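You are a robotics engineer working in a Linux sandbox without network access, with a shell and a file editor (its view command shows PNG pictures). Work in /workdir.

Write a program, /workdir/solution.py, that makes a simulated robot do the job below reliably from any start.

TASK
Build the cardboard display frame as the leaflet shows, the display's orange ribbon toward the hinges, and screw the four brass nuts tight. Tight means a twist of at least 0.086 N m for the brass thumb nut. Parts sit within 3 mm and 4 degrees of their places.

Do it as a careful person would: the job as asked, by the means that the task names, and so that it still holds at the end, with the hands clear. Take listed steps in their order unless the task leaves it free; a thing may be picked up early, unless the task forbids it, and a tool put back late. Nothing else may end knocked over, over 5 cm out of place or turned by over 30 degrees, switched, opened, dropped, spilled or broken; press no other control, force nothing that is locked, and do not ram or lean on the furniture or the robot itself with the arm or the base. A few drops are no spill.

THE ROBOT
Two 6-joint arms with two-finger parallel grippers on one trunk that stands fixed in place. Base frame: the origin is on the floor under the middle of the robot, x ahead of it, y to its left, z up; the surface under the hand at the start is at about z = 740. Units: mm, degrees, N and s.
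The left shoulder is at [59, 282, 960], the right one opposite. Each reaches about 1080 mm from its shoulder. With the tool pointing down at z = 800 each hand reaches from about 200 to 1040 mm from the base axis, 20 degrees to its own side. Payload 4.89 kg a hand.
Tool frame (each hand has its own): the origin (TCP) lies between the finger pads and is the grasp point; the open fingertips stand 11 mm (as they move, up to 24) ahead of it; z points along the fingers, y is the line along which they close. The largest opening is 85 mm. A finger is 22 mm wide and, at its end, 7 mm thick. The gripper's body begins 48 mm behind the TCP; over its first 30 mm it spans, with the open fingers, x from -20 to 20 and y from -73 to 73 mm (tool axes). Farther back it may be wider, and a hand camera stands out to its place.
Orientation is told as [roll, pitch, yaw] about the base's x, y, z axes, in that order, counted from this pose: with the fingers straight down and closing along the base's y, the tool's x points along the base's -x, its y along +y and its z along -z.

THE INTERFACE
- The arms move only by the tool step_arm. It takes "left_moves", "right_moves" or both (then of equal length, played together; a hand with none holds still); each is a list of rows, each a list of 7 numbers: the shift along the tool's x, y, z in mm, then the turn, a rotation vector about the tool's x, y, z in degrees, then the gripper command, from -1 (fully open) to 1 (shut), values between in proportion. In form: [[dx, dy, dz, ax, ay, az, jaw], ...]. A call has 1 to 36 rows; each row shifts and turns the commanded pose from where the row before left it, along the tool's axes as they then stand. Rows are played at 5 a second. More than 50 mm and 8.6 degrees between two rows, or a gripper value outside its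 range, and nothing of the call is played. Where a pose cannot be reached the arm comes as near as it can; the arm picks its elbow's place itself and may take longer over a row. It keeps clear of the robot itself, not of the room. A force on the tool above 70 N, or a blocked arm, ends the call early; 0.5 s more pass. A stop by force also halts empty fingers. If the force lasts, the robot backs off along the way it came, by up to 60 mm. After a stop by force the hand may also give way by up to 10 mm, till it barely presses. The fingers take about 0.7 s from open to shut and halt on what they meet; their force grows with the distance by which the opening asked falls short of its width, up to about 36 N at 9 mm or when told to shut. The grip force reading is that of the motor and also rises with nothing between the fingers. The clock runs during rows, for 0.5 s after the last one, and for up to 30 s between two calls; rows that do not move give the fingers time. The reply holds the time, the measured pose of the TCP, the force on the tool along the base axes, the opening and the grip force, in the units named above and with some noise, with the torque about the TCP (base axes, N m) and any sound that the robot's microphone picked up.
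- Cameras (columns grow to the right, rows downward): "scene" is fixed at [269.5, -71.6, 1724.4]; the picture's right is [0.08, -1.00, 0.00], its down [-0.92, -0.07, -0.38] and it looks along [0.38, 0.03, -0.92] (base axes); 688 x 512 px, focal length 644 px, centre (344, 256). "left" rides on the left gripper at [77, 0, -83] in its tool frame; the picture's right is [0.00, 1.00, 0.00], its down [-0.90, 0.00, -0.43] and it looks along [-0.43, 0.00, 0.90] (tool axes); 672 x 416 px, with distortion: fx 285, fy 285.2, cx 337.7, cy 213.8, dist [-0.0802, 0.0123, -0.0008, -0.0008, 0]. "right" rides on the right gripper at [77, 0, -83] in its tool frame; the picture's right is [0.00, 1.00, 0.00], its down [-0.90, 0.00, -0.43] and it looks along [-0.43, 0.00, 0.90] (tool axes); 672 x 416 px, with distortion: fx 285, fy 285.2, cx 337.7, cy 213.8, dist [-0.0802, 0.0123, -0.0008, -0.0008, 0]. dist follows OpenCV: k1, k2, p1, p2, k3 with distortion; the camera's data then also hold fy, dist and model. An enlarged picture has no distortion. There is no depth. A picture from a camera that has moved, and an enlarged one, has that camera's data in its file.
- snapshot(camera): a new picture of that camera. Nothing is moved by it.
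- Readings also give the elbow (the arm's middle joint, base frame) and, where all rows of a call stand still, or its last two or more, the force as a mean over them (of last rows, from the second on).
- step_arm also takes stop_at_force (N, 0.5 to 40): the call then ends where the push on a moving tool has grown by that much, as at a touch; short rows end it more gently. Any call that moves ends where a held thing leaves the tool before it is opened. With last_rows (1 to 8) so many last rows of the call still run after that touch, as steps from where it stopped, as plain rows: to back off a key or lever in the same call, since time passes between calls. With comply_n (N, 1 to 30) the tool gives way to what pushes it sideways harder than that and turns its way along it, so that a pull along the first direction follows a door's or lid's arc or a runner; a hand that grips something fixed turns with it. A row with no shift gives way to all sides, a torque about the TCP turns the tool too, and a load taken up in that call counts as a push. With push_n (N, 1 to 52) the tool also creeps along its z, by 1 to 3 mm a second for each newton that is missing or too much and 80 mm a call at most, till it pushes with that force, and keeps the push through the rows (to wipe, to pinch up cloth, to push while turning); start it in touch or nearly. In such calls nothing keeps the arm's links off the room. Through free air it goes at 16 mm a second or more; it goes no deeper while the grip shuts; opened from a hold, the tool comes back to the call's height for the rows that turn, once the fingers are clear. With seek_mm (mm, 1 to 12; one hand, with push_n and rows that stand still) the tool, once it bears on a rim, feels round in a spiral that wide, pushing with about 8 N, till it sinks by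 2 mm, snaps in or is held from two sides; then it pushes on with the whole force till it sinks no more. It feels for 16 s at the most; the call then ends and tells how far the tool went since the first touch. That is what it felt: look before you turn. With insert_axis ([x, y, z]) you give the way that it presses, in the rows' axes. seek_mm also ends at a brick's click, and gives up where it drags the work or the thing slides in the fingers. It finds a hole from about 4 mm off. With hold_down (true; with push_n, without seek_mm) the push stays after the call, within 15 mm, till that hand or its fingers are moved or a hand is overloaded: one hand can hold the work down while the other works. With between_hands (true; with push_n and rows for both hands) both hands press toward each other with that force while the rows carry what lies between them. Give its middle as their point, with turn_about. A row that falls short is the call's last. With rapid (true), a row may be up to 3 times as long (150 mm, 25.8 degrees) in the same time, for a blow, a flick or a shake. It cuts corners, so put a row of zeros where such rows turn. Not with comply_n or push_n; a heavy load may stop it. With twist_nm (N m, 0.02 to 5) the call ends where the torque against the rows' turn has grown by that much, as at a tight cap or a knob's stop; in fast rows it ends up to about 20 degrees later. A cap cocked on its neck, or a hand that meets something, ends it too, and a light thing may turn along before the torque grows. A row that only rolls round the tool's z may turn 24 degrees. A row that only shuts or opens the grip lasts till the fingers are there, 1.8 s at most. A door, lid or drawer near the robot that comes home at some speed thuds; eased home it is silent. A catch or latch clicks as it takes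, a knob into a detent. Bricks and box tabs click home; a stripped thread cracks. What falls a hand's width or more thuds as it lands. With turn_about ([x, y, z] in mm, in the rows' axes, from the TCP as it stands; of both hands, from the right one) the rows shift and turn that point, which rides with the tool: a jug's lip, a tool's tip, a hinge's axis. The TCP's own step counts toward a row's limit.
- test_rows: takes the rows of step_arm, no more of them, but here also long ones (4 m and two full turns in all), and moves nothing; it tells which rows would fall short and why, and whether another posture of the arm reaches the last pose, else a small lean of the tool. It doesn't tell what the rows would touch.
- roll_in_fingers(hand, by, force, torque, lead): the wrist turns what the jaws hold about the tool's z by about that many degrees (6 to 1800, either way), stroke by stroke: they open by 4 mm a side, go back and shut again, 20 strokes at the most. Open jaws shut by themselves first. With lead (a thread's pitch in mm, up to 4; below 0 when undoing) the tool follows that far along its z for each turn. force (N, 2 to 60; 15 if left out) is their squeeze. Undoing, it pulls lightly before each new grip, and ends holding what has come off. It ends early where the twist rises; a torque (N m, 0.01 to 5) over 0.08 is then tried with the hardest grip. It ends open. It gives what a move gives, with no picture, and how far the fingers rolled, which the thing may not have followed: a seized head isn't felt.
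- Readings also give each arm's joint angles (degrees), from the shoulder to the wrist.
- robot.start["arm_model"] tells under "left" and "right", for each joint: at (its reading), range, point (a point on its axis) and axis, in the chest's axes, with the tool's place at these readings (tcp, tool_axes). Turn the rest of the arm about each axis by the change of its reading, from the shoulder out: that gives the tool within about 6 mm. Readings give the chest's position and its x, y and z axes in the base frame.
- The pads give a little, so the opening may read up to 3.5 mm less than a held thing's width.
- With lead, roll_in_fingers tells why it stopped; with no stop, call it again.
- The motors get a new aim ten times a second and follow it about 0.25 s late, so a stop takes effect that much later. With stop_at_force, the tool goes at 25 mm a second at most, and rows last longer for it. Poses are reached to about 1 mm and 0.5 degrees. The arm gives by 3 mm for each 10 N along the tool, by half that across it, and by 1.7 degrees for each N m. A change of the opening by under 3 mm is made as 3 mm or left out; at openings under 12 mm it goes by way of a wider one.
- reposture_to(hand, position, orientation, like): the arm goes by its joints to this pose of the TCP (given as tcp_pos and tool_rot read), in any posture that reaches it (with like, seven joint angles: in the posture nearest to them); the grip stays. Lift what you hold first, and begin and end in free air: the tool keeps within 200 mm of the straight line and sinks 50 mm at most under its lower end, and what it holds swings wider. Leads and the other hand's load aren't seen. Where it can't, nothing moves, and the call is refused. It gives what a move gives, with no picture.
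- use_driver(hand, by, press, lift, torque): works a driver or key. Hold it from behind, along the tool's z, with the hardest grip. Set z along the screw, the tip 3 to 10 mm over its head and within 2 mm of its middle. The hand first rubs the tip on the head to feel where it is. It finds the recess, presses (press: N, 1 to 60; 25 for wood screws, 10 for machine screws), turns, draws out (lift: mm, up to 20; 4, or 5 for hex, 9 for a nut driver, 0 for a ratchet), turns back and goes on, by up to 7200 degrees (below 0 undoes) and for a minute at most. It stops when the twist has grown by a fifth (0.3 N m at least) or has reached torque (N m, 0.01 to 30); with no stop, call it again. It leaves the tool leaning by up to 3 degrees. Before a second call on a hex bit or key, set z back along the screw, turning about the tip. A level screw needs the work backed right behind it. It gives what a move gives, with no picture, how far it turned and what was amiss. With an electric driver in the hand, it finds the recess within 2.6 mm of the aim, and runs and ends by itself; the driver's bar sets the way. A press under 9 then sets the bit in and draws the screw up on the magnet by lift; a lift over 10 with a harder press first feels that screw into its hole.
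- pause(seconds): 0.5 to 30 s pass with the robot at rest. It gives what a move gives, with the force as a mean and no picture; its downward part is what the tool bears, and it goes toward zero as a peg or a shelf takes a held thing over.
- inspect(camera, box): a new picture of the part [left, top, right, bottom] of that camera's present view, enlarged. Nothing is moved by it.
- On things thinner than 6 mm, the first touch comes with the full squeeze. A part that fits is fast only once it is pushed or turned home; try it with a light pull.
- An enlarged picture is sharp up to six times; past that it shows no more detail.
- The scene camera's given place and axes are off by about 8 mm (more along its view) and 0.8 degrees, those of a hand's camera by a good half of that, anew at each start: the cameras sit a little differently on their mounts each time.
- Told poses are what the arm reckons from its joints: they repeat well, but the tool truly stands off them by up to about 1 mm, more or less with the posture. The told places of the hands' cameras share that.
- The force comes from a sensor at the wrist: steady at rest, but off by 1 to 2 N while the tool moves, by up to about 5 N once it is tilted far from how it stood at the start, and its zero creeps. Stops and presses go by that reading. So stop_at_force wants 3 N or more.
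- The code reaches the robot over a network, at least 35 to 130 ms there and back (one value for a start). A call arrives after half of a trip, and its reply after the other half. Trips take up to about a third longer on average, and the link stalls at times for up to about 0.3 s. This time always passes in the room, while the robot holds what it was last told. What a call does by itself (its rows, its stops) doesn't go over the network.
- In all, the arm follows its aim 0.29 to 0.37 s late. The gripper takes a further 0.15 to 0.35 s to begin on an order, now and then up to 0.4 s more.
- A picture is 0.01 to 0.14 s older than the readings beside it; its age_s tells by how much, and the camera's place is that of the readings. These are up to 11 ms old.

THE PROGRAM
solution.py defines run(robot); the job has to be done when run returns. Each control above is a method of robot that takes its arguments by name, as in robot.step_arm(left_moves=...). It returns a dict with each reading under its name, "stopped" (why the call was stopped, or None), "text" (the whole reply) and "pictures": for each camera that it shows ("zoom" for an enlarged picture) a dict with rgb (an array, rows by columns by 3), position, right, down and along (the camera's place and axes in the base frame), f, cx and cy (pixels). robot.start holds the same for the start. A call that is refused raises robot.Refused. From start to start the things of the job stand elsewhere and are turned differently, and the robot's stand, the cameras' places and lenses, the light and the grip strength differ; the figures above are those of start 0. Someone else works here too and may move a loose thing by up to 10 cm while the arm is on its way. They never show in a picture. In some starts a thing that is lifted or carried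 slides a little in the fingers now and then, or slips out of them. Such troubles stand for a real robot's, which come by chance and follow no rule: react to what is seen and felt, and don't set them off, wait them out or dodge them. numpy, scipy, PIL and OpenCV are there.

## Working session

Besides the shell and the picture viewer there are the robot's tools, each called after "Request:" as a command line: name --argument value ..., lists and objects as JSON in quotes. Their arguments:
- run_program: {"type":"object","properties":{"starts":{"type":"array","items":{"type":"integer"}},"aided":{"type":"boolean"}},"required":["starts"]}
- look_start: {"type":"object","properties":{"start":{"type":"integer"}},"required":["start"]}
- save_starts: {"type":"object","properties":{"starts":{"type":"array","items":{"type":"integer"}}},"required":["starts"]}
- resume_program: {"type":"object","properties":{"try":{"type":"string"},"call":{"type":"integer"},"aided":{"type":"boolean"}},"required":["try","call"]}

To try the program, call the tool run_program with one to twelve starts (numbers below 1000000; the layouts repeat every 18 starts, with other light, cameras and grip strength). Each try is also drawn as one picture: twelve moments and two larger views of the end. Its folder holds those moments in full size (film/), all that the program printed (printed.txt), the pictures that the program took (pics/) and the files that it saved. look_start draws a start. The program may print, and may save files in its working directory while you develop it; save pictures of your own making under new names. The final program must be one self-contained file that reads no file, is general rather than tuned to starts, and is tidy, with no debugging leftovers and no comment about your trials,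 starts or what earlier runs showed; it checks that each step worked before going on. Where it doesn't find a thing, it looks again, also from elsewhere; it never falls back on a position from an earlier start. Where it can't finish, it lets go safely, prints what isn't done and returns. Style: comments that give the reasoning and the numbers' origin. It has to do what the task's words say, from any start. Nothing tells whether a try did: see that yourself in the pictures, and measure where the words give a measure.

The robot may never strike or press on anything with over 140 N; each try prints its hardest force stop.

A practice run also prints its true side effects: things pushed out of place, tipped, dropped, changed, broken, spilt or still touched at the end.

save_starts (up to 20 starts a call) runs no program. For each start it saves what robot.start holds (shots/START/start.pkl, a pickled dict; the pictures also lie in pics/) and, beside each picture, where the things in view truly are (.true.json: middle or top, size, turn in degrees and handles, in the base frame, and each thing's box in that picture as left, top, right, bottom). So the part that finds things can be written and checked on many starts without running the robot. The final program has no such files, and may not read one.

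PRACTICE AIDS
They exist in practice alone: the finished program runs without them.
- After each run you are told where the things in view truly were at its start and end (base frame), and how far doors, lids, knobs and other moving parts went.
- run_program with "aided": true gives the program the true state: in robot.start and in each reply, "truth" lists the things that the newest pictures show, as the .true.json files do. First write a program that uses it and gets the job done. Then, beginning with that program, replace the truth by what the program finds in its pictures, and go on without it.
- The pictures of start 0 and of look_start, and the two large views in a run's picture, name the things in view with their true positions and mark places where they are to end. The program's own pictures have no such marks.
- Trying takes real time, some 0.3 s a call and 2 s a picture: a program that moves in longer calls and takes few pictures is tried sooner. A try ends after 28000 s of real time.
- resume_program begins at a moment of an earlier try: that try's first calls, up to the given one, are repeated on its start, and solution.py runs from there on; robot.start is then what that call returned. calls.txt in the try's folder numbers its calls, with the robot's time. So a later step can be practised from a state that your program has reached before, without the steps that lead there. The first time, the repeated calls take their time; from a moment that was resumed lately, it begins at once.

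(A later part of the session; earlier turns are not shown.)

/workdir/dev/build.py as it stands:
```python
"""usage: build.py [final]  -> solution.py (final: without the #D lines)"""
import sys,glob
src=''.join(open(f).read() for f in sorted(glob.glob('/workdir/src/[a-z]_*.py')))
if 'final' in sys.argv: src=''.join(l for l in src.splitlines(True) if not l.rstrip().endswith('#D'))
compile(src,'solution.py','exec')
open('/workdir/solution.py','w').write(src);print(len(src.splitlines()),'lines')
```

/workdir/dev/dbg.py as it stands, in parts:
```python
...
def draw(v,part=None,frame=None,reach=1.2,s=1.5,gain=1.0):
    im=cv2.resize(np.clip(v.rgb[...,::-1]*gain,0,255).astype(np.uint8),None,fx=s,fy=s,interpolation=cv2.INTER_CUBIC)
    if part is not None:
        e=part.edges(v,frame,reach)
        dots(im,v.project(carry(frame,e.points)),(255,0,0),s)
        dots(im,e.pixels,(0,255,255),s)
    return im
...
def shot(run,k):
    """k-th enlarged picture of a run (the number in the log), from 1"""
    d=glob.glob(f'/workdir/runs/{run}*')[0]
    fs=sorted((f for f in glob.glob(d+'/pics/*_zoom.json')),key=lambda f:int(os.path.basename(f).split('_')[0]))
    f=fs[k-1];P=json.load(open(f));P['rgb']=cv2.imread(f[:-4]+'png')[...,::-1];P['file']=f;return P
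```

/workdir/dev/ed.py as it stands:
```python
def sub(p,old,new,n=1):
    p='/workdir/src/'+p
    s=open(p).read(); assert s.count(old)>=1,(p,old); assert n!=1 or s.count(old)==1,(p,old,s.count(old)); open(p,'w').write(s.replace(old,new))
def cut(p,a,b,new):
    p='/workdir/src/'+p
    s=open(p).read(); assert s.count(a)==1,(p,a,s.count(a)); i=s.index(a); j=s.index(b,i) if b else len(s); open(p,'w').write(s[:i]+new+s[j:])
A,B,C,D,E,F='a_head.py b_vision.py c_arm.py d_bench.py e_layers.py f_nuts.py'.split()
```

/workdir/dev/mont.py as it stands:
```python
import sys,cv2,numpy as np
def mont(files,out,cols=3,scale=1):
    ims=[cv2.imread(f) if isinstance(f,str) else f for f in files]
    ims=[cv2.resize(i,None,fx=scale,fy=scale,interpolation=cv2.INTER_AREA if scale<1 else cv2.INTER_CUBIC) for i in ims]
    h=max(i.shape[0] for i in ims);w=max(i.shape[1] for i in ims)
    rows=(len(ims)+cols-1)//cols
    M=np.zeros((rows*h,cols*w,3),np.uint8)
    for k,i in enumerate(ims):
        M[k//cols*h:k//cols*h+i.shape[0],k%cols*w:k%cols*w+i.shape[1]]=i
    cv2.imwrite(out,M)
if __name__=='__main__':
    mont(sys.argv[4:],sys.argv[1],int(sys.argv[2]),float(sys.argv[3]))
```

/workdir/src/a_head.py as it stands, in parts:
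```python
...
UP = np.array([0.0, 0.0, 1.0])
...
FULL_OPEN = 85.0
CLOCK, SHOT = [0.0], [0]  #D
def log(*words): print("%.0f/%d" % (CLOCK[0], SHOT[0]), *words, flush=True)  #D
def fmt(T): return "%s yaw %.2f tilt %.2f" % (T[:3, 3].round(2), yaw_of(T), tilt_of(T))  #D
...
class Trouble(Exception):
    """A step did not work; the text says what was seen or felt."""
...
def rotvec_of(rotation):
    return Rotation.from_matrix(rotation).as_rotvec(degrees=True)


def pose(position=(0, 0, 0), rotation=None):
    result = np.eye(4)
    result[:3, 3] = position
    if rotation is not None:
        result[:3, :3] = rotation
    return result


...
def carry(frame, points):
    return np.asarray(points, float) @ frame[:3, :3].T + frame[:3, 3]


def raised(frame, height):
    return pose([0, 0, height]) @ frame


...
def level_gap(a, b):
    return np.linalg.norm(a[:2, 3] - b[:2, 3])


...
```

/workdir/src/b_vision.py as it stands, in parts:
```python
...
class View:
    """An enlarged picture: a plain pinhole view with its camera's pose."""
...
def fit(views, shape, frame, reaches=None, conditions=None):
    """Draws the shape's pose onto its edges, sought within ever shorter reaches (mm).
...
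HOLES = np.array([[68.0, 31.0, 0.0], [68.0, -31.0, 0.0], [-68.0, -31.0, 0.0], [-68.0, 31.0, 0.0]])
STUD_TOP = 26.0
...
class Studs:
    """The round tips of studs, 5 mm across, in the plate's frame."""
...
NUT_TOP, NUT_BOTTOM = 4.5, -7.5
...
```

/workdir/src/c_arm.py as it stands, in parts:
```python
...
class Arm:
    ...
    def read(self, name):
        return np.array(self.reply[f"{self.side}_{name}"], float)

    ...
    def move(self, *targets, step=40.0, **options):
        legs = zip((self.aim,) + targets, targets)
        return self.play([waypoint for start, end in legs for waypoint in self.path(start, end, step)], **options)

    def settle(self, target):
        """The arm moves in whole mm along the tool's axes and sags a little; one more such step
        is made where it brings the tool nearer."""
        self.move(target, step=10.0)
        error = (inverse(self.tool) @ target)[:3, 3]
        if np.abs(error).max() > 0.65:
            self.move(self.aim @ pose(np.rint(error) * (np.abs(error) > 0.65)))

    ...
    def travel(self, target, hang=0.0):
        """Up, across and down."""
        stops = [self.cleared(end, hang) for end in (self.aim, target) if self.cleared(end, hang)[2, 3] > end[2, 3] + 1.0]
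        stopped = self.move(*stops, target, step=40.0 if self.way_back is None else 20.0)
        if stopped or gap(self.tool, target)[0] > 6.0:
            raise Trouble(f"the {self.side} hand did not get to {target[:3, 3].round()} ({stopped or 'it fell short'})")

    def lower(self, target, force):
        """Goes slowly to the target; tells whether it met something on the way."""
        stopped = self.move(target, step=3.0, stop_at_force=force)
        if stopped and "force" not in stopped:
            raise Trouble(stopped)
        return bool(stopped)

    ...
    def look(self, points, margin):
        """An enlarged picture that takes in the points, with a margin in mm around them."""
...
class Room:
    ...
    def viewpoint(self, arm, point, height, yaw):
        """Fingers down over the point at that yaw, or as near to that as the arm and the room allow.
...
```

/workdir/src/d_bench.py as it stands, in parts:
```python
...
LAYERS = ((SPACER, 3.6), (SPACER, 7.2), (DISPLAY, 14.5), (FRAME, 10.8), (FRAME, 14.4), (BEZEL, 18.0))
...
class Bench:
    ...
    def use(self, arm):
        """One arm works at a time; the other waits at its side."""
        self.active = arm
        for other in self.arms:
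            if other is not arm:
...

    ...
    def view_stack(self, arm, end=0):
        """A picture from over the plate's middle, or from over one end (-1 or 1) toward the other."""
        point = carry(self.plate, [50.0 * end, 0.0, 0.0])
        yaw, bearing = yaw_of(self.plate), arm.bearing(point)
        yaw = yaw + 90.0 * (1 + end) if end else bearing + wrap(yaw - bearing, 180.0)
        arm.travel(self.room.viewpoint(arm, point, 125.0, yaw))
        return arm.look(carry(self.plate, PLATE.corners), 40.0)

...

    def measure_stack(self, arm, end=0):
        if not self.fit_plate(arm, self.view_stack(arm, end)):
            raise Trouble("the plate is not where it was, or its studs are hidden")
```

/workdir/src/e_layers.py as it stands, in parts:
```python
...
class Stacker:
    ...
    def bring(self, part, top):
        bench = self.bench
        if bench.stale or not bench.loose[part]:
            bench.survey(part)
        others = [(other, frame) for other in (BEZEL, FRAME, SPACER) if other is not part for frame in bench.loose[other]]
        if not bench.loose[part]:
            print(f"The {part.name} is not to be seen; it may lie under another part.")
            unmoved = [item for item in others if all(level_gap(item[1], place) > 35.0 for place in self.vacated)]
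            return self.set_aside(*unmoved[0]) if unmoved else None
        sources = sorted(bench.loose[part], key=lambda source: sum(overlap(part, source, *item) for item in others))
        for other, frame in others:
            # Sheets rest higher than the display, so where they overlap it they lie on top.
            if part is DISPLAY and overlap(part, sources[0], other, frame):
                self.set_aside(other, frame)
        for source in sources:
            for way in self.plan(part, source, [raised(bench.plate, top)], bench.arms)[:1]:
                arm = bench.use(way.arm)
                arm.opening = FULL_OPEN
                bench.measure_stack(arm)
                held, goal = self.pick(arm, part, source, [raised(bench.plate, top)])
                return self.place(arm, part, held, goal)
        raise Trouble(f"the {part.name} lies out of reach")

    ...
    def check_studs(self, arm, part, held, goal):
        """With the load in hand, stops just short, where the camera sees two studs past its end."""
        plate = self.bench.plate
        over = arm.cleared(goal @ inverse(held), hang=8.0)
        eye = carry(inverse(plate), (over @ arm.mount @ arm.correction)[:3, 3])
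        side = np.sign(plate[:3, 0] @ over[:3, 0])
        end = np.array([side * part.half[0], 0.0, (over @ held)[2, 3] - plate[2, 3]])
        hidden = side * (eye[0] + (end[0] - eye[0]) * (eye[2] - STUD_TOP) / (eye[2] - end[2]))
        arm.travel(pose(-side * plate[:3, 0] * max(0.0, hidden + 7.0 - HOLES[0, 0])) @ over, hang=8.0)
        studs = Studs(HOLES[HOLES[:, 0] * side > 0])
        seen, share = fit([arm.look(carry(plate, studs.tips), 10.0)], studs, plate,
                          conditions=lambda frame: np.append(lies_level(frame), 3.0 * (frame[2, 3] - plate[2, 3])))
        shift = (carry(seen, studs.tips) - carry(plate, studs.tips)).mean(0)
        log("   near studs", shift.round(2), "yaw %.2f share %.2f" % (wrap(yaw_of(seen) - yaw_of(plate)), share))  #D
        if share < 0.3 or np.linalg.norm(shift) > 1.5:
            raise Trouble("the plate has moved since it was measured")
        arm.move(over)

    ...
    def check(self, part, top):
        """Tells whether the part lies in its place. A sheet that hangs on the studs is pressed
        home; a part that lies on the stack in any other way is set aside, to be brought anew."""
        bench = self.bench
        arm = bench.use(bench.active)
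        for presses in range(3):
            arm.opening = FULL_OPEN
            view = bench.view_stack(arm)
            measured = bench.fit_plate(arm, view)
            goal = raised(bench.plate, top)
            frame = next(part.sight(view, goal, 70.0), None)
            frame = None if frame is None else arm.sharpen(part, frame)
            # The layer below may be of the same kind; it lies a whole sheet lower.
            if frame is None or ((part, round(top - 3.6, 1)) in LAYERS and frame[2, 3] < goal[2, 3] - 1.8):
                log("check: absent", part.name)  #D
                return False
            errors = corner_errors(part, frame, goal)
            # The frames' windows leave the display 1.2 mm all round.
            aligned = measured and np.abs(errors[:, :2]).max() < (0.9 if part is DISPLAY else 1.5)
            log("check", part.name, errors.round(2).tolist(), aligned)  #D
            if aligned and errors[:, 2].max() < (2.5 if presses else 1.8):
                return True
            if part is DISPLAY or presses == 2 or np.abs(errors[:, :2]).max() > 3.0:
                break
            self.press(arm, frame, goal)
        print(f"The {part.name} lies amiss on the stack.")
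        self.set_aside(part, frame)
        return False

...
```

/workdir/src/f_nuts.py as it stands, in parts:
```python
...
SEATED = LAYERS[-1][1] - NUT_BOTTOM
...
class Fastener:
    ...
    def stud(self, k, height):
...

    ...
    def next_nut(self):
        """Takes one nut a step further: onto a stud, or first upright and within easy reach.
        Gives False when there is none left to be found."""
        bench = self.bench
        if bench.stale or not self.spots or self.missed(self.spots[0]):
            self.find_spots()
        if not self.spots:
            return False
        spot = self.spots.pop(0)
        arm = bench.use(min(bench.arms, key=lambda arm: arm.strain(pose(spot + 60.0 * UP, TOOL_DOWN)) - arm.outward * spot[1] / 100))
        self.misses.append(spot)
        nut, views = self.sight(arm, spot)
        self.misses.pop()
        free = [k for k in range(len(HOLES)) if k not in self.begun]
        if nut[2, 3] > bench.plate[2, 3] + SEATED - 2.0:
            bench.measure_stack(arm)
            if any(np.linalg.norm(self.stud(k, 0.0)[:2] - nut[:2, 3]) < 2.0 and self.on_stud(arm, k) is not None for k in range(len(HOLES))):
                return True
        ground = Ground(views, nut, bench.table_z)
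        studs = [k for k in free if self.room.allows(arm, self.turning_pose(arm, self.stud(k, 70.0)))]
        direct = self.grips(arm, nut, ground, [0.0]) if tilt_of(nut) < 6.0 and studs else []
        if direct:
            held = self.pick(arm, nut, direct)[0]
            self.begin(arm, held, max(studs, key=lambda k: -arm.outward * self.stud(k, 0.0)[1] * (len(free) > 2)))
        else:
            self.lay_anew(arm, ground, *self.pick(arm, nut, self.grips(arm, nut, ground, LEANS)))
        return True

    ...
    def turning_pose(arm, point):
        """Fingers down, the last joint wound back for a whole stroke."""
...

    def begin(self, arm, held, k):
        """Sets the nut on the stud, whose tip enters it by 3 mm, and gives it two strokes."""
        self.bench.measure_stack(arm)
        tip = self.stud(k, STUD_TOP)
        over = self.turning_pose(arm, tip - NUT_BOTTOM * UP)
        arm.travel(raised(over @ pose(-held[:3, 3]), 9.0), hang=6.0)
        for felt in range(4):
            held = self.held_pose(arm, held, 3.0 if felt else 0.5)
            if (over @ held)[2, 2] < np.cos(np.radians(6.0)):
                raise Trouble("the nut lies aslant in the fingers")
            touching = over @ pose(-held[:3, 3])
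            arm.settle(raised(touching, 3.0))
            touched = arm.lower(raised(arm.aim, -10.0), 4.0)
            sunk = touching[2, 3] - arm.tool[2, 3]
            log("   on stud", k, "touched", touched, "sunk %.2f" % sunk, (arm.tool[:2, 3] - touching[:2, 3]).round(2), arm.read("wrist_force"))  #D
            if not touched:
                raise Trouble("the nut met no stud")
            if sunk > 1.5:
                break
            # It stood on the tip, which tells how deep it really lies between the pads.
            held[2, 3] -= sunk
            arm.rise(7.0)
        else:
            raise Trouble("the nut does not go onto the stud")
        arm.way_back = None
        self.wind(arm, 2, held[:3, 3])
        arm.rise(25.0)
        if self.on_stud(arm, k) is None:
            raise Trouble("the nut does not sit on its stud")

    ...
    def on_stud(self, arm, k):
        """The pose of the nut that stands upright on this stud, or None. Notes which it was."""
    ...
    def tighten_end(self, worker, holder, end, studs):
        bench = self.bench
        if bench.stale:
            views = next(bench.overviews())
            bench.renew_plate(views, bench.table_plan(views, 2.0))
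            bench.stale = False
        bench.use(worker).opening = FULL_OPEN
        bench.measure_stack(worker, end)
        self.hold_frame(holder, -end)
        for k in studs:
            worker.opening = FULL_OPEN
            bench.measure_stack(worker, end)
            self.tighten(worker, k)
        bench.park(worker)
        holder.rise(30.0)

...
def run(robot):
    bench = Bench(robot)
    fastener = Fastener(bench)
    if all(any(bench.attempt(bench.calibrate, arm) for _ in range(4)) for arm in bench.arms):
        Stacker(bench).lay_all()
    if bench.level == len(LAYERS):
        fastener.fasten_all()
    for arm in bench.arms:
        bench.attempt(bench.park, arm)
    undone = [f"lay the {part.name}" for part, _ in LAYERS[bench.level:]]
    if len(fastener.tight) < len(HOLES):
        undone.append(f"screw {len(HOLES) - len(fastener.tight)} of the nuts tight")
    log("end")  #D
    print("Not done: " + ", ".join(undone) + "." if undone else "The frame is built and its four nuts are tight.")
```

Request:
run_program --starts '[4,17]'

```text
start 4: the program ran to its end; ended at 1501 s after 1241 calls; force stops 0; side effects: none; picture: runs/021_start4/film.png
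truly, at the start (base frame, mm): oak back plate middle [628.0, -64.0, 756.0], turned -44.0 degrees; brown spacer sheet middle [426.0, -8.0, 754.0], turned -47.0 degrees; brown spacer sheet middle [837.0, -128.0, 754.0], turned -41.0 degrees; white frame sheet middle [766.0, -211.0, 754.0], turned -42.0 degrees; white frame sheet middle [509.0, 65.0, 754.0], turned -47.0 degrees; green bezel sheet middle [591.0, 138.0, 754.0], turned -48.0 degrees; display panel middle [725.0, 6.0, 747.0], turned -54.0 degrees; brass thumb nut middle [479.0, -165.0, 746.0], turned -100.0 degrees; brass thumb nut middle [394.0, -105.0, 746.0], turned -57.0 degrees; brass thumb nut middle [712.0, -272.0, 746.0], turned -60.0 degrees; brass thumb nut middle [624.0, -311.0, 746.0], turned -87.0 degrees; sheet rest middle [509.0, 65.0, 746.0], turned -48.0 degrees; frame leaflet middle [826.0, 136.0, 873.0], turned -46.0 degrees; mailer left front ear middle [833.0, -496.0, 741.0], turned to -0.0 degrees (shut 90.0, open 0.0); mailer left inner wall middle [839.0, -379.0, 741.0], turned to 0.0 degrees (shut 90.0, open 0.0); mailer left wall top middle [863.0, -403.0, 741.0], turned to 0.0 degrees (shut 90.0, open 0.0)
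truly, at the end (base frame, mm): oak back plate middle [629.0, -64.0, 756.0], turned -43.0 degrees; brown spacer sheet middle [624.0, -70.0, 749.0], turned -43.0 degrees; brown spacer sheet middle [624.0, -70.0, 752.0], turned -43.0 degrees; white frame sheet middle [624.0, -70.0, 756.0], turned -43.0 degrees; white frame sheet middle [624.0, -71.0, 759.0], turned -43.0 degrees; green bezel sheet middle [624.0, -70.0, 763.0], turned -44.0 degrees; display panel middle [624.0, -70.0, 754.0], turned -43.0 degrees; brass thumb nut middle [479.0, -165.0, 746.0], turned -100.0 degrees; brass thumb nut middle [394.0, -105.0, 746.0], turned -57.0 degrees; brass thumb nut middle [739.0, -305.0, 746.0], turned -61.0 degrees; brass thumb nut middle [624.0, -311.0, 746.0], turned -87.0 degrees; door middle [440.0, 793.0, 999.0], turned to 0.0 degrees (shut 0.0, open 100.0); peg strip middle [552.0, -148.0, 747.0], turned -45.0 degrees
truly, parts that move: mailer left front ear turns from 90 (shut) to 0 (open) degrees: -0 at the start, -0 to -0 on the way, -0 at the end; mailer left inner wall turns from 90 (shut) to 0 (open) degrees: 0 at the start, 0 to 0 on the way, 0 at the end; mailer left wall top turns from 90 (shut) to 0 (open) degrees: 0 at the start, 0 to 0 on the way, 0 at the end; door turns from 0 (shut) to 100 (open) degrees: 0 at the start, 0 to 0 on the way, 0 at the end; mailer left outer wall turns from 90 (shut) to 0 (open) degrees: -0 at the start, -0 to -0 on the way, -0 at the end
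iew plate [642.85 -66.52 745.32] yaw -43.82 tilt 0.06
1376/556 spots [[753.0, -299.0], [415.0, -101.0], [499.0, -161.0], [641.0, -307.0], [339.0, -153.0], [248.0, -239.0]]
1385/560 nut right [ 737.18 -304.55  746.72] yaw 0.00 tilt 0.89 share 0.93 miss 0.1 [ 737.3 -304.5  750.6]
1387/561    over nut [ 737.36 -304.54  746.7 ] yaw 0.01 tilt 1.43 share 1.00 tool [ 737.18 -304.55  767.75] yaw -150.00 tilt 180.00 put lean 0.0
1394/562    nut held [-0.93 -1.04 23.64] yaw -149.81 tilt 178.33 share 0.99 was [ 0.64  0.   22.8 ] free [-1.46 -1.02 24.32] yaw -149.81 tilt 178.29 w 16.0 19.7
1398/563 plate right [624.91 -71.65 745.5 ] yaw -43.70 tilt 0.00 share 0.00
Noticed: the plate is not where it was, or its studs are hidden.
1398/563 TROUBLE in next_nut
1418/572 overview plate [642.86 -66.47 745.19] yaw -43.83 tilt 0.06
1418/572 spots [[755.0, -300.0], [415.0, -101.0], [499.0, -161.0], [641.0, -307.0], [339.0, -153.0], [248.0, -239.0]]
1426/576 nut right [ 739.4  -305.19  746.58] yaw -0.01 tilt 0.59 share 0.96 miss 0.4 [ 739.9 -305.5  750.5]
1428/577    over nut [ 739.45 -305.15  746.56] yaw -0.01 tilt 1.62 share 1.00 tool [ 739.4  -305.19  767.61] yaw -135.00 tilt 180.00 put lean 0.0
1436/578    nut held [-1.11 -1.08 20.94] yaw -135.07 tilt 178.09 share 0.99 was [ 0.78  0.   20.14] free [-1.63 -1.05 21.59] yaw -135.06 tilt 178.08 w 15.6 19.0
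1440/579 plate right [625.11 -71.73 744.48] yaw -43.69 tilt 0.00 share 0.00
Noticed: the plate is not where it was, or its studs are hidden.
1440/579 TROUBLE in next_nut
1459/588 overview plate [642.91 -66.43 744.95] yaw -43.81 tilt 0.06
1459/588 spots [[757.0, -300.0], [415.0, -101.0], [499.0, -161.0], [641.0, -307.0], [339.0, -153.0], [248.0, -239.0]]
1469/592 nut right [ 741.34 -306.09  746.54] yaw 0.02 tilt 1.15 share 0.92 miss 0.1 [ 741.3 -306.5  750.6]
1470/593    over nut [ 741.51 -306.05  746.52] yaw 0.02 tilt 1.50 share 1.00 tool [ 741.34 -306.09  767.57] yaw -150.00 tilt 180.00 put lean 0.0
1478/594    nut held [-1.79 -1.07 20.59] yaw -150.02 tilt 178.74 share 1.00 was [-0.49  0.   19.77] free [-2.28 -1.05 21.18] yaw -150.02 tilt 178.79 w 16.0 20.4
1482/595 plate right [625.03 -71.58 745.74] yaw -43.75 tilt 0.00 share 0.00
Noticed: the plate is not where it was, or its studs are hidden.
1482/595 TROUBLE in next_nut
1492/595    stop right 1494.5 stopped in row 9 (right hand): the force on the tool changed by as much as was asked; the commanded pose now l [0.1 0.4 0.5]
1501/595 end
Not done: screw 4 of the nuts tight.

start 17: the program ran to its end; ended at 1677 s after 1264 calls; force stops 0; side effects: none; picture: runs/021_start17/film.png
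truly, at the start (base frame, mm): oak back plate middle [686.0, 42.0, 756.0], turned -44.0 degrees; brown spacer sheet middle [488.0, 120.0, 754.0], turned -44.0 degrees; brown spacer sheet middle [874.0, -31.0, 754.0], turned -44.0 degrees; white frame sheet middle [799.0, -111.0, 754.0], turned -45.0 degrees; white frame sheet middle [566.0, 198.0, 754.0], turned -44.0 degrees; green bezel sheet middle [643.0, 276.0, 754.0], turned -45.0 degrees; display panel middle [751.0, 128.0, 747.0], turned -38.0 degrees; brass thumb nut middle [823.0, 143.0, 746.0], turned -87.0 degrees; brass thumb nut middle [543.0, 10.0, 746.0], turned 136.0 degrees; brass thumb nut middle [576.0, -109.0, 746.0], turned 145.0 degrees; brass thumb nut middle [692.0, -113.0, 746.0], turned -139.0 degrees; sheet rest middle [566.0, 198.0, 746.0], turned -45.0 degrees; peg strip middle [622.0, -7.0, 747.0], turned -45.0 degrees; sheet rest middle [837.0, -71.0, 746.0], turned -43.0 degrees; frame leaflet middle [934.0, 254.0, 873.0], turned -48.0 degrees; mailer left inner wall middle [909.0, -238.0, 741.0], turned to 0.0 degrees (shut 90.0, open 0.0)
truly, at the end (base frame, mm): oak back plate middle [686.0, 41.0, 756.0], turned -45.0 degrees; brown spacer sheet middle [681.0, 36.0, 749.0], turned -45.0 degrees; brown spacer sheet middle [681.0, 36.0, 752.0], turned -44.0 degrees; white frame sheet middle [681.0, 35.0, 759.0], turned -44.0 degrees; white frame sheet middle [680.0, 36.0, 756.0], turned -45.0 degrees; green bezel sheet middle [681.0, 36.0, 763.0], turned -44.0 degrees; display panel middle [681.0, 36.0, 754.0], turned -44.0 degrees; brass thumb nut middle [823.0, 143.0, 746.0], turned -87.0 degrees; brass thumb nut middle [625.0, -86.0, 746.0], turned 126.0 degrees; brass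 thumb nut middle [586.0, -52.0, 746.0], turned 147.0 degrees; brass thumb nut middle [692.0, -113.0, 746.0], turned -139.0 degrees; sheet rest middle [566.0, 198.0, 746.0], turned -45.0 degrees
truly, parts that move: mailer left inner wall turns from 90 (shut) to 0 (open) degrees: 0 at the start, 0 to 0 on the way, 0 at the end; mailer left wall top turns from 90 (shut) to 0 (open) degrees: 0 at the start, 0 to 0 on the way, 0 at the end; mailer left front ear turns from 90 (shut) to 0 (open) degrees: -0 at the start, -0 to -0 on the way, -0 at the end
 asked; the commanded pose now l [-0.4 -0.3  1.2]
1548/580 nut right [626.39 -85.68 745.76] yaw -0.00 tilt 1.09 share 0.94 miss 0.0 [626.  -86.  750.5]
1550/581    over nut [626.15 -85.53 745.75] yaw 0.01 tilt 1.42 share 1.00 tool [626.39 -85.68 766.79] yaw -90.00 tilt 180.00 put lean 0.0
1557/582    nut held [ 0.6  -0.07 21.05] yaw -89.83 tilt 178.41 share 0.99 was [-0.31  0.   20.45] free [ 0.31 -0.06 21.46] yaw -89.83 tilt 178.39 w 16.0 19.2
1562/583 plate right [679.83  35.26 744.99] yaw -44.41 tilt 0.00 share 0.00
Noticed: the plate is not where it was, or its studs are hidden.
1562/583 TROUBLE in next_nut
1573/583    stop right 1576.0 stopped in row 9 (right hand): the force on the tool changed by as much as was asked; the commanded pose now l [0.5 0.4 1.3]
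1583/592 overview plate None
1583/592 spots [[606.0, -64.0], [864.0, 137.0], [647.0, -99.0], [718.0, -128.0]]
1594/596 nut right [585.33 -52.83 746.32] yaw -2.57 tilt 0.62 share 0.93 miss 0.3 [585.7 -52.5 748.2]
1597/597    over nut [585.06 -52.75 746.3 ] yaw -2.57 tilt 0.94 share 0.99 tool [585.33 -52.83 767.35] yaw -120.00 tilt 180.00 put lean 0.0
1605/598    nut held [-0.78 -0.07 20.85] yaw -117.74 tilt 178.87 share 1.00 was [-0.59  0.   19.9 ] free [-1.3  -0.06 21.55] yaw -117.74 tilt 178.84 w 16.0 18.9
1609/599 plate right [679.98  35.44 745.32] yaw -44.37 tilt 0.00 share 0.00
Noticed: the plate is not where it was, or its studs are hidden.
1609/599 TROUBLE in next_nut
1620/599    stop right 1622.5 stopped in row 9 (right hand): the force on the tool changed by as much as was asked; the commanded pose now l [0.2 0.4 1.6]
1630/608 overview plate None
1630/608 spots [[606.0, -63.0], [864.0, 137.0], [647.0, -99.0], [718.0, -128.0]]
1641/612 nut right [584.96 -52.18 746.48] yaw -6.08 tilt 0.50 share 0.93 miss 0.4 [584.9 -52.2 749.7]
1643/613    over nut [584.96 -52.26 746.46] yaw -6.08 tilt 1.14 share 0.99 tool [584.96 -52.18 767.51] yaw -120.00 tilt 180.00 put lean 0.0
1651/614    nut held [-0.07 -0.08 22.  ] yaw -113.52 tilt 178.15 share 1.00 was [ 0.1   0.   21.14] free [-0.44 -0.08 22.49] yaw -113.52 tilt 178.16 w 16.0 19.4
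1656/615 plate right [680.06  35.67 746.15] yaw -44.46 tilt 0.00 share 0.00
Noticed: the plate is not where it was, or its studs are hidden.
1656/615 TROUBLE in next_nut
1666/615    stop right 1669.2 stopped in row 9 (right hand): the force on the tool changed by as much as was asked; the commanded pose now l [0.3 0.2 1.6]
1677/615 end
Not done: screw 4 of the nuts tight.
```

```bash
cd /workdir; for s in 4 17; do grep -v "survey\|overview" runs/021_start$s/printed.txt | grep "lowered\|check\|Noticed\|spots\|nut\|plate" | cut -c1-170 | sed -n 1,44p | grep -v "plate left\|plate right.*share 0.[5-9]\|share 1.00$"; echo; done; cat > /tmp/t.py <<'EOF'
exec(open('/workdir/dev/dbg.py').read())
ims=[draw(View(shot(r,k)),s=1) for r,k in (('021_start4',563),('021_start4',562),('021_start17',583),('021_start17',581))]
cv2.imwrite('view/a.png',np.vstack([np.hstack(ims[:2]),np.hstack(ims[2:])]))
EOF
python /tmp/t.py
```

```text
92/35    lowered: touched False short 0.1 entered 20.5 [[-0.43, -0.5], [-0.47, -0.5], [-0.43, -0.44], [-0.47, -0.44]]
96/40 check brown spacer [[0.09, 0.42, 0.51], [0.13, 0.42, 0.5], [0.09, 0.32, 0.51], [0.13, 0.32, 0.5]] True
129/50    lowered: touched False short 0.2 entered 16.7 [[-0.01, -0.26], [-0.42, -0.26], [-0.01, 0.55], [-0.42, 0.55]]
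133/55 check brown spacer [[-0.01, -0.32, 0.13], [0.14, -0.32, 0.21], [-0.01, -0.61, 0.54], [0.14, -0.61, 0.62]] True
165/65    lowered: touched False short 1.5 entered 25.0 [[0.14, 0.34], [0.49, 0.34], [0.13, -0.55], [0.49, -0.55]]
170/70 check display [[0.42, 0.18, -0.41], [0.65, 0.18, -0.38], [0.42, -0.4, -0.14], [0.65, -0.4, -0.12]] True
202/80    lowered: touched False short -0.3 entered 14.1 [[0.52, 1.09], [0.56, 1.09], [0.52, 1.01], [0.56, 1.01]]
207/85 check white frame [[0.13, 0.3, 0.29], [0.51, 0.3, 0.25], [0.13, -0.47, 0.32], [0.51, -0.47, 0.28]] True
236/95    lowered: touched False short 0.4 entered 8.2 [[-0.47, 0.13], [-0.33, 0.13], [-0.48, -0.15], [-0.33, -0.15]]
241/100 check white frame [[0.53, -0.46, 0.19], [0.29, -0.47, 0.09], [0.53, 0.01, 0.24], [0.29, 0.0, 0.14]] True
264/110    lowered: touched False short 0.3 entered 5.2 [[-0.17, -0.63], [-0.16, -0.63], [-0.17, -0.65], [-0.16, -0.65]]
268/115 check green bezel [[0.18, 0.48, 0.04], [0.5, 0.48, -0.15], [0.17, -0.17, -0.07], [0.5, -0.17, -0.25]] True
272/124 spots [[729.0, -268.0], [415.0, -102.0], [499.0, -161.0], [641.0, -307.0], [339.0, -153.0], [248.0, -239.0]]
282/128 nut right [ 712.51 -273.13  746.63] yaw -0.01 tilt 1.26 share 0.90 miss 0.0 [ 712.3 -273.5  750.6]
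284/129    over nut [ 712.79 -273.05  746.6 ] yaw -0.00 tilt 1.37 share 0.97 tool [ 712.51 -273.13  767.66] yaw -135.00 tilt 180.00 put lean 0.0
291/130    nut held [-1.97 -1.06 21.9 ] yaw -135.50 tilt 178.57 share 1.00 was [-0.28  0.   21.1 ] free [-2.47 -1.04 22.52] yaw -135.50 tilt 178.52 w 15.6 18.5
294/131 plate right [624.87 -71.71 744.56] yaw -43.76 tilt 0.00 share 0.00
Noticed: the plate is not where it was, or its studs are hidden.
294/131 TROUBLE in next_nut
314/140 spots [[730.0, -269.0], [415.0, -101.0], [499.0, -161.0], [641.0, -307.0], [339.0, -153.0], [248.0, -239.0]]
323/144 nut right [ 713.89 -274.84  746.63] yaw -0.00 tilt 0.29 share 0.96 miss 0.1 [ 713.7 -275.   749.1]
325/145    over nut [ 713.92 -274.86  746.61] yaw -0.01 tilt 1.49 share 1.00 tool [ 713.89 -274.84  767.66] yaw -135.00 tilt 180.00 put lean 0.0
333/146    nut held [-1.2  -1.08 23.52] yaw -134.99 tilt 178.18 share 0.99 was [ 0.84  0.   22.69] free [-1.69 -1.06 24.14] yaw -134.99 tilt 178.16 w 15.6 18.6
336/147 plate right [624.98 -71.87 744.55] yaw -43.73 tilt 0.00 share 0.00
Noticed: the plate is not where it was, or its studs are hidden.
336/147 TROUBLE in next_nut
355/156 spots [[732.0, -270.0], [415.0, -101.0], [499.0, -161.0], [641.0, -307.0], [339.0, -153.0], [248.0, -239.0]]
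364/160 nut right [ 715.7  -276.02  746.83] yaw -0.03 tilt 0.21 share 0.94 miss 0.5 [ 715.9 -276.5  750.5]
366/161    over nut [ 715.65 -276.05  746.8 ] yaw -0.04 tilt 1.34 share 1.00 tool [ 715.7  -276.02  767.86] yaw -135.00 tilt 180.00 put lean 0.0
373/162    nut held [-1.5  -1.08 23.6 ] yaw -135.07 tilt 178.32 share 0.99 was [ 0.82  0.   22.7 ] free [-2.1  -1.05 24.36] yaw -135.07 tilt 178.32 w 15.6 18.4
377/163 plate right [624.79 -71.64 745.06] yaw -43.73 tilt 0.00 share 0.00
Noticed: the plate is not where it was, or its studs are hidden.

99/37    lowered: touched True short 18.7 entered 2.1 [[-0.81, 0.41], [-0.7, 0.41], [-0.81, 0.18], [-0.7, 0.18]]
105/40    lowered: touched False short 0.8 entered 20.0 [[-0.32, -0.26], [-0.12, -0.26], [-0.32, -0.64], [-0.12, -0.64]]
109/45 check brown spacer [[-0.38, 0.25, 0.13], [-0.18, 0.25, 0.05], [-0.38, -0.15, 0.52], [-0.18, -0.15, 0.44]] True
165/76    lowered: touched False short 0.5 entered 15.2 [[-0.32, -0.23], [-0.0, -0.23], [-0.33, -0.87], [-0.0, -0.87]]
170/81 check brown spacer [[0.57, -0.47, -0.34], [0.66, -0.47, -0.43], [0.57, -0.63, 0.05], [0.66, -0.63, -0.05]] True
202/91    lowered: touched False short 2.3 entered 24.2 [[0.77, -0.37], [0.71, -0.37], [0.77, -0.2], [0.71, -0.2]]
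207/96 check display [[0.31, 0.29, -0.11], [0.18, 0.29, -0.2], [0.31, 0.6, -0.16], [0.18, 0.59, -0.25]] True
234/106    lowered: touched True short 2.7 entered 10.2 [[-0.08, 0.08], [0.01, 0.08], [-0.09, -0.09], [0.0, -0.09]]
239/111 check white frame [[-0.57, 0.3, 0.18], [-0.48, 0.3, 0.12], [-0.57, 0.13, 0.08], [-0.48, 0.13, 0.01]] True
292/142    lowered: touched True short 8.7 entered 1.6 [[0.04, -0.14], [-0.06, -0.14], [0.04, 0.05], [-0.06, 0.05]]
297/145    lowered: touched False short 0.3 entered 10.0 [[0.1, 0.03], [0.02, 0.03], [0.1, 0.2], [0.02, 0.2]]
302/150 check white frame [[0.54, -0.24, -0.17], [0.55, -0.24, -0.24], [0.54, -0.27, 0.33], [0.55, -0.27, 0.26]] True
334/160    lowered: touched False short 0.6 entered 5.1 [[-0.69, -0.05], [-0.7, -0.05], [-0.69, -0.03], [-0.7, -0.03]]
339/165 check green bezel [[0.48, 0.3, 0.68], [0.42, 0.3, 0.55], [0.48, 0.42, 0.14], [0.42, 0.42, 0.01]] True
343/174 spots [[560.0, 2.0], [594.0, -122.0], [864.0, 137.0], [718.0, -128.0]]
354/178 nut left [543.54  10.02 747.27] yaw -0.03 tilt 0.77 share 0.97 miss 0.8 [543.4   9.8 750.1]
356/179    over nut [543.36  10.11 747.25] yaw -0.03 tilt 1.31 share 0.99 tool [543.54  10.02 768.3 ] yaw -120.00 tilt 180.00 put lean 0.0
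364/180    nut held [-2.19 -0.34 23.01] yaw -120.09 tilt 178.06 share 0.99 was [-0.43  0.   22.25] free [-2.63 -0.36 23.57] yaw -120.10 tilt 177.88 w 15.7 16.5
Noticed: the plate is not where it was, or its studs are hidden.
368/181 TROUBLE in next_nut
389/190 spots [[561.0, 1.0], [594.0, -122.0], [864.0, 137.0], [718.0, -128.0]]
399/194 nut left [543.72   8.93 747.5 ] yaw -0.02 tilt 0.91 share 0.96 miss 0.4 [543.7   8.9 751.1]
402/195    over nut [543.69   8.81 747.47] yaw -0.02 tilt 1.26 share 1.00 tool [543.72   8.93 768.53] yaw -120.00 tilt 180.00 put lean 0.0
409/196    nut held [-1.59 -0.3  20.8 ] yaw -119.76 tilt 178.03 share 1.00 was [-0.08  0.   19.93] free [-2.07 -0.32 21.4 ] yaw -119.76 tilt 177.95 w 15.7 16.8
Noticed: the plate is not where it was, or its studs are hidden.
413/197 TROUBLE in next_nut
433/206 spots [[561.0, 0.0], [594.0, -122.0], [864.0, 137.0], [718.0, -128.0]]
444/210 nut left [544.     7.8  747.65] yaw 0.01 tilt 0.77 share 0.94 miss 0.4 [543.7   7.9 751.1]
446/211    over nut [544.08   7.76 747.62] yaw 0.01 tilt 1.05 share 1.00 tool [544.     7.8  768.68] yaw -120.00 tilt 180.00 put lean 0.0
454/212    nut held [-1.21 -0.3  21.9 ] yaw -120.11 tilt 178.30 share 1.00 was [ 0.4   0.   20.98] free [-1.74 -0.33 22.6 ] yaw -120.11 tilt 178.10 w 15.7 16.7
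```

View /workdir/view/a.png

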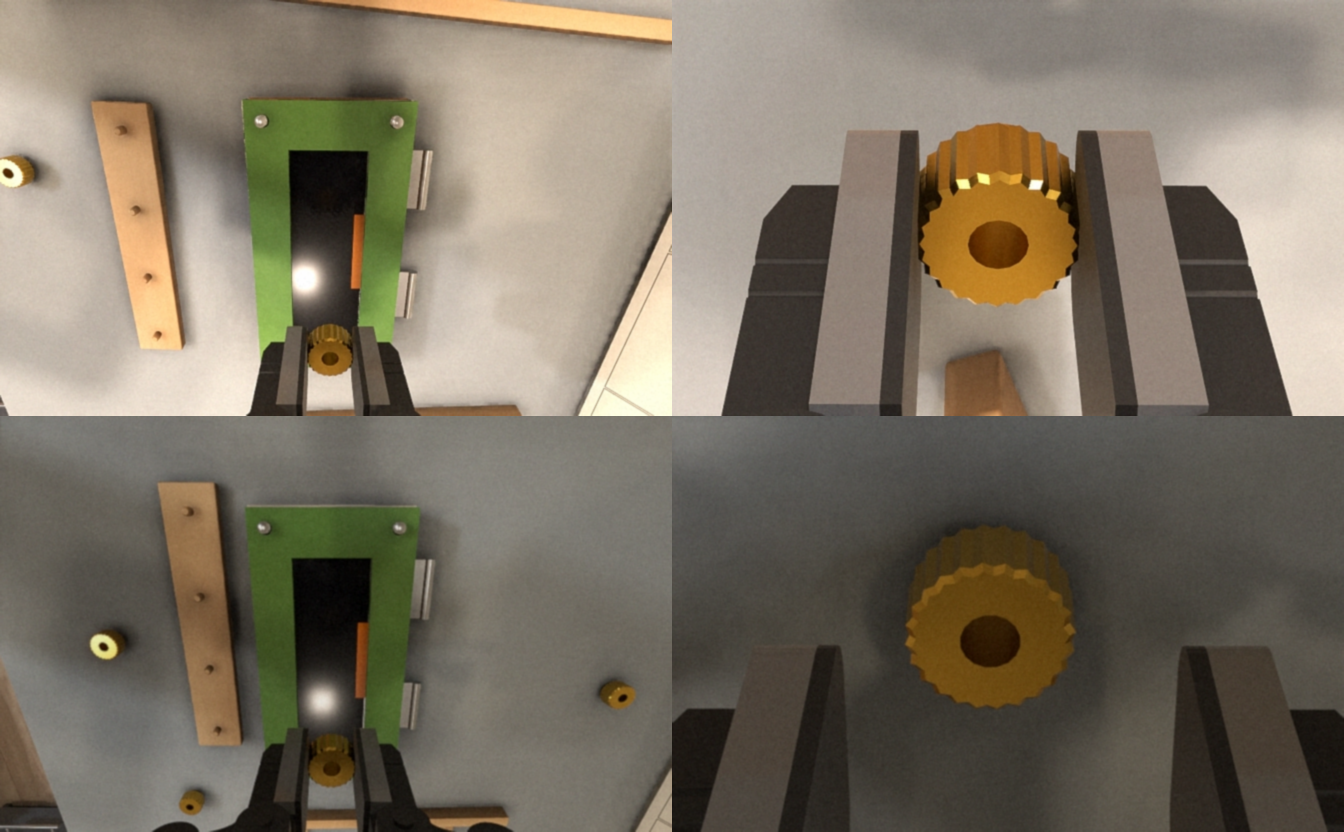

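```bash
cd /workdir; python - <<'EOF'
exec(open('/workdir/dev/ed.py').read())
sub(D,'''    def measure_stack(self, arm, end=0):
''','''    def stud_shift(self, arm, places):
        """How far these studs' tips show from where the plate was measured, with a load in hand."""
        plate, studs = self.plate, Studs(places)

        def keeps_plane(frame):
            return np.append(8.0 * rotvec_of(plate[:3, :3].T @ frame[:3, :3]), 3.0 * (frame[2, 3] - plate[2, 3]))

        seen, share = fit([arm.look(carry(plate, studs.tips), 10.0)], studs, plate, conditions=keeps_plane)
        shift = (seen[:3, 3] - plate[:3, 3]) * [1.0, 1.0, 0.0]
        log("   near studs", shift.round(2), "share %.2f" % share)  #D
        if share < 0.3 or np.linalg.norm(shift) > 1.8:
            raise Trouble("the plate has moved since it was measured")
        return shift

    def measure_stack(self, arm, end=0):
''')
cut(E,'        studs = Studs(HOLES[HOLES[:, 0] * side > 0])','        arm.move(over)','''        self.bench.stud_shift(arm, HOLES[HOLES[:, 0] * side > 0])
''')
sub(D,'''        arm.travel(self.room.viewpoint(arm, point, 125.0, yaw))''','''        arm.opening = FULL_OPEN
        arm.travel(self.room.viewpoint(arm, point, 125.0, yaw))''')
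sub(E,'''                arm = bench.use(way.arm)
                arm.opening = FULL_OPEN
''','''                arm = bench.use(way.arm)
''')
sub(E,'''            arm.opening = FULL_OPEN
            view = bench.view_stack(arm)''','''            view = bench.view_stack(arm)''')
sub(F,'''        bench.use(worker).opening = FULL_OPEN
        bench.measure_stack(worker, end)''','''        bench.measure_stack(bench.use(worker), end)''')
sub(F,'''            worker.opening = FULL_OPEN
''','')
sub(F,'''        self.misses.append(spot)
        nut, views''','''        bench.measure_stack(arm)
        self.misses.append(spot)
        nut, views''')
sub(F,'''        if nut[2, 3] > bench.plate[2, 3] + SEATED - 2.0:
            bench.measure_stack(arm)
            if any(np.linalg.norm(self.stud(k, 0.0)[:2] - nut[:2, 3]) < 2.0 and self.on_stud(arm, k) is not None for k in range(len(HOLES))):
                return True
''','''        if any(level_gap(pose(self.stud(k, 0.0)), nut) < 2.0 and self.on_stud(arm, k) is not None for k in range(len(HOLES))):
            return True
''')
sub(F,'''        self.bench.measure_stack(arm)
        tip = self.stud(k, STUD_TOP)
        over = self.turning_pose(arm, tip - NUT_BOTTOM * UP)
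        arm.travel(raised(over @ pose(-held[:3, 3]), 9.0), hang=6.0)
''','''        over = self.turning_pose(arm, self.stud(k, STUD_TOP - NUT_BOTTOM))
        # From 22 mm up the camera sees the stud past the nut.
        arm.travel(raised(over @ pose(-held[:3, 3]), 22.0), hang=6.0)
        over = pose(self.bench.stud_shift(arm, HOLES[k:k + 1])) @ over
''')
sub(F,'''            arm.settle(raised(touching, 3.0))
            touched = arm.lower(raised(arm.aim, -10.0), 4.0)''','''            arm.settle(raised(touching, 4.0))
            touched = arm.lower(raised(arm.aim, -11.0), 4.0)''')
EOF
python dev/build.py; python dev/names.py | grep -v "unused local"; cat dev/mkres.py dev/common.py; grep -n "" runs/021_start4/calls.txt | sed -n '225,245p'
```

```text
1663 lines
unused globals {'run'}
max line 135
"""usage: mkres.py start exp.py  -> solution.py with the start's static data embedded (for resume experiments)"""
import sys,pickle,glob,numpy as np
n=int(sys.argv[1])%18
S=pickle.load(open(f'/workdir/shots/{n}/start.pkl','rb'))
def conv(x):
    if isinstance(x,dict): return {k:conv(v) for k,v in x.items() if k not in('rgb','text','truth')}
    if isinstance(x,np.ndarray): return x.tolist()
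    if isinstance(x,(list,tuple)): return [conv(v) for v in x]
    if isinstance(x,np.generic): return x.item()
    return x
src=''.join(open(f).read() for f in sorted(glob.glob('/workdir/src/[a-z]_*.py')))
src+='\nSTART0='+repr(conv(S))+'\n'+open('/workdir/dev/common.py').read()+open(sys.argv[2]).read()
open('/workdir/solution.py','w').write(src)

def fmt(T): return '%s yaw %.2f tilt %.2f'%(T[:3,3].round(2),yaw_of(T),tilt_of(T))
def show(arm,m,text=False):
    L=arm.reply;h=arm.side
    print(m,'|',h,'t',L['t'],L[h+'_tcp_pos'],L[h+'_tool_rot'],'F',L[h+'_wrist_force'],'T',L[h+'_wrist_torque'],'w',L[h+'_grip_width'],L[h+'_grip_force'],'stop',str(L['stopped'])[:200],[v for k,v in L.items() if 'sound' in k or 'hear' in k])
    if text: print('    TEXT',[l for l in L['text'].split('\n') if not l.startswith(('left_','right_','chest','t:'))])
class Shim:
    def __init__(s,robot):
        s._r=robot;s.start=dict(START0)
        for k,p in s.start['pictures'].items(): p['rgb']=np.zeros((512,688,3) if k=='scene' else (416,672,3),np.uint8)
    def __getattr__(s,k): return getattr(s._r,k)
def resumed_arms(robot):
    sh=Shim(robot)
    arms=[Arm(sh,'left'),Arm(sh,'right')]
    rep=robot.start if 'left_tcp_pos' in robot.start else robot.pause(seconds=0.5)
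    for a in arms:
        a.reply=rep;a.aim=a.tool;a.opening=float(np.clip(a.read('grip_width'),0,85))
    return arms
225:225 258.2 s inspect
226:226 261.4 s step_arm
227:227 262.2 s step_arm
228:228 263.5 s step_arm
229:229 265.6 s step_arm
230:230 266.9 s step_arm
231:231 268.1 s step_arm
232:232 268.2 s inspect
233:233 268.3 s inspect
234:234 268.3 s inspect
235:235 268.6 s inspect
236:236 268.7 s inspect
237:237 272.4 s step_arm
238:238 272.4 s inspect
239:239 272.5 s inspect
240:240 272.6 s inspect
241:241 272.7 s inspect
242:242 272.7 s inspect
243:243 272.8 s inspect
244:244 272.9 s inspect
245:245 272.9 s inspect
```

```bash
cd /workdir; python - <<'EOF'
exec(open('/workdir/dev/ed.py').read())
sub(A,'''def log(*words): print("%.0f/%d" % (CLOCK[0], SHOT[0]), *words, flush=True)  #D''','''LOG, say = [], print  #D
def log(*words): LOG or LOG.append(open("log.txt", "w")); say("%.0f/%d" % (CLOCK[0], SHOT[0]), *words, file=LOG[0], flush=True)  #D
def print(*words): log("PRINT", *words); "Noticed" in str(words) or say(*words)  #D''')
sub(F,'''    if bench.level == len(LAYERS):
        fastener''','''    if bench.level == len(LAYERS):
        __import__("pickle").dump(dict(start={k: v for k, v in robot.start.items() if k != "pictures"}, pics={c: {k: v for k, v in p.items() if k != "rgb"} for c, p in robot.start["pictures"].items()}, corr=[a.correction for a in bench.arms], plate=bench.plate, ground=bench.room.ground, t=CLOCK[0]), open("state.pkl", "wb"))  #D
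        fastener''')
EOF
python dev/build.py
```

```text
1666 lines
```

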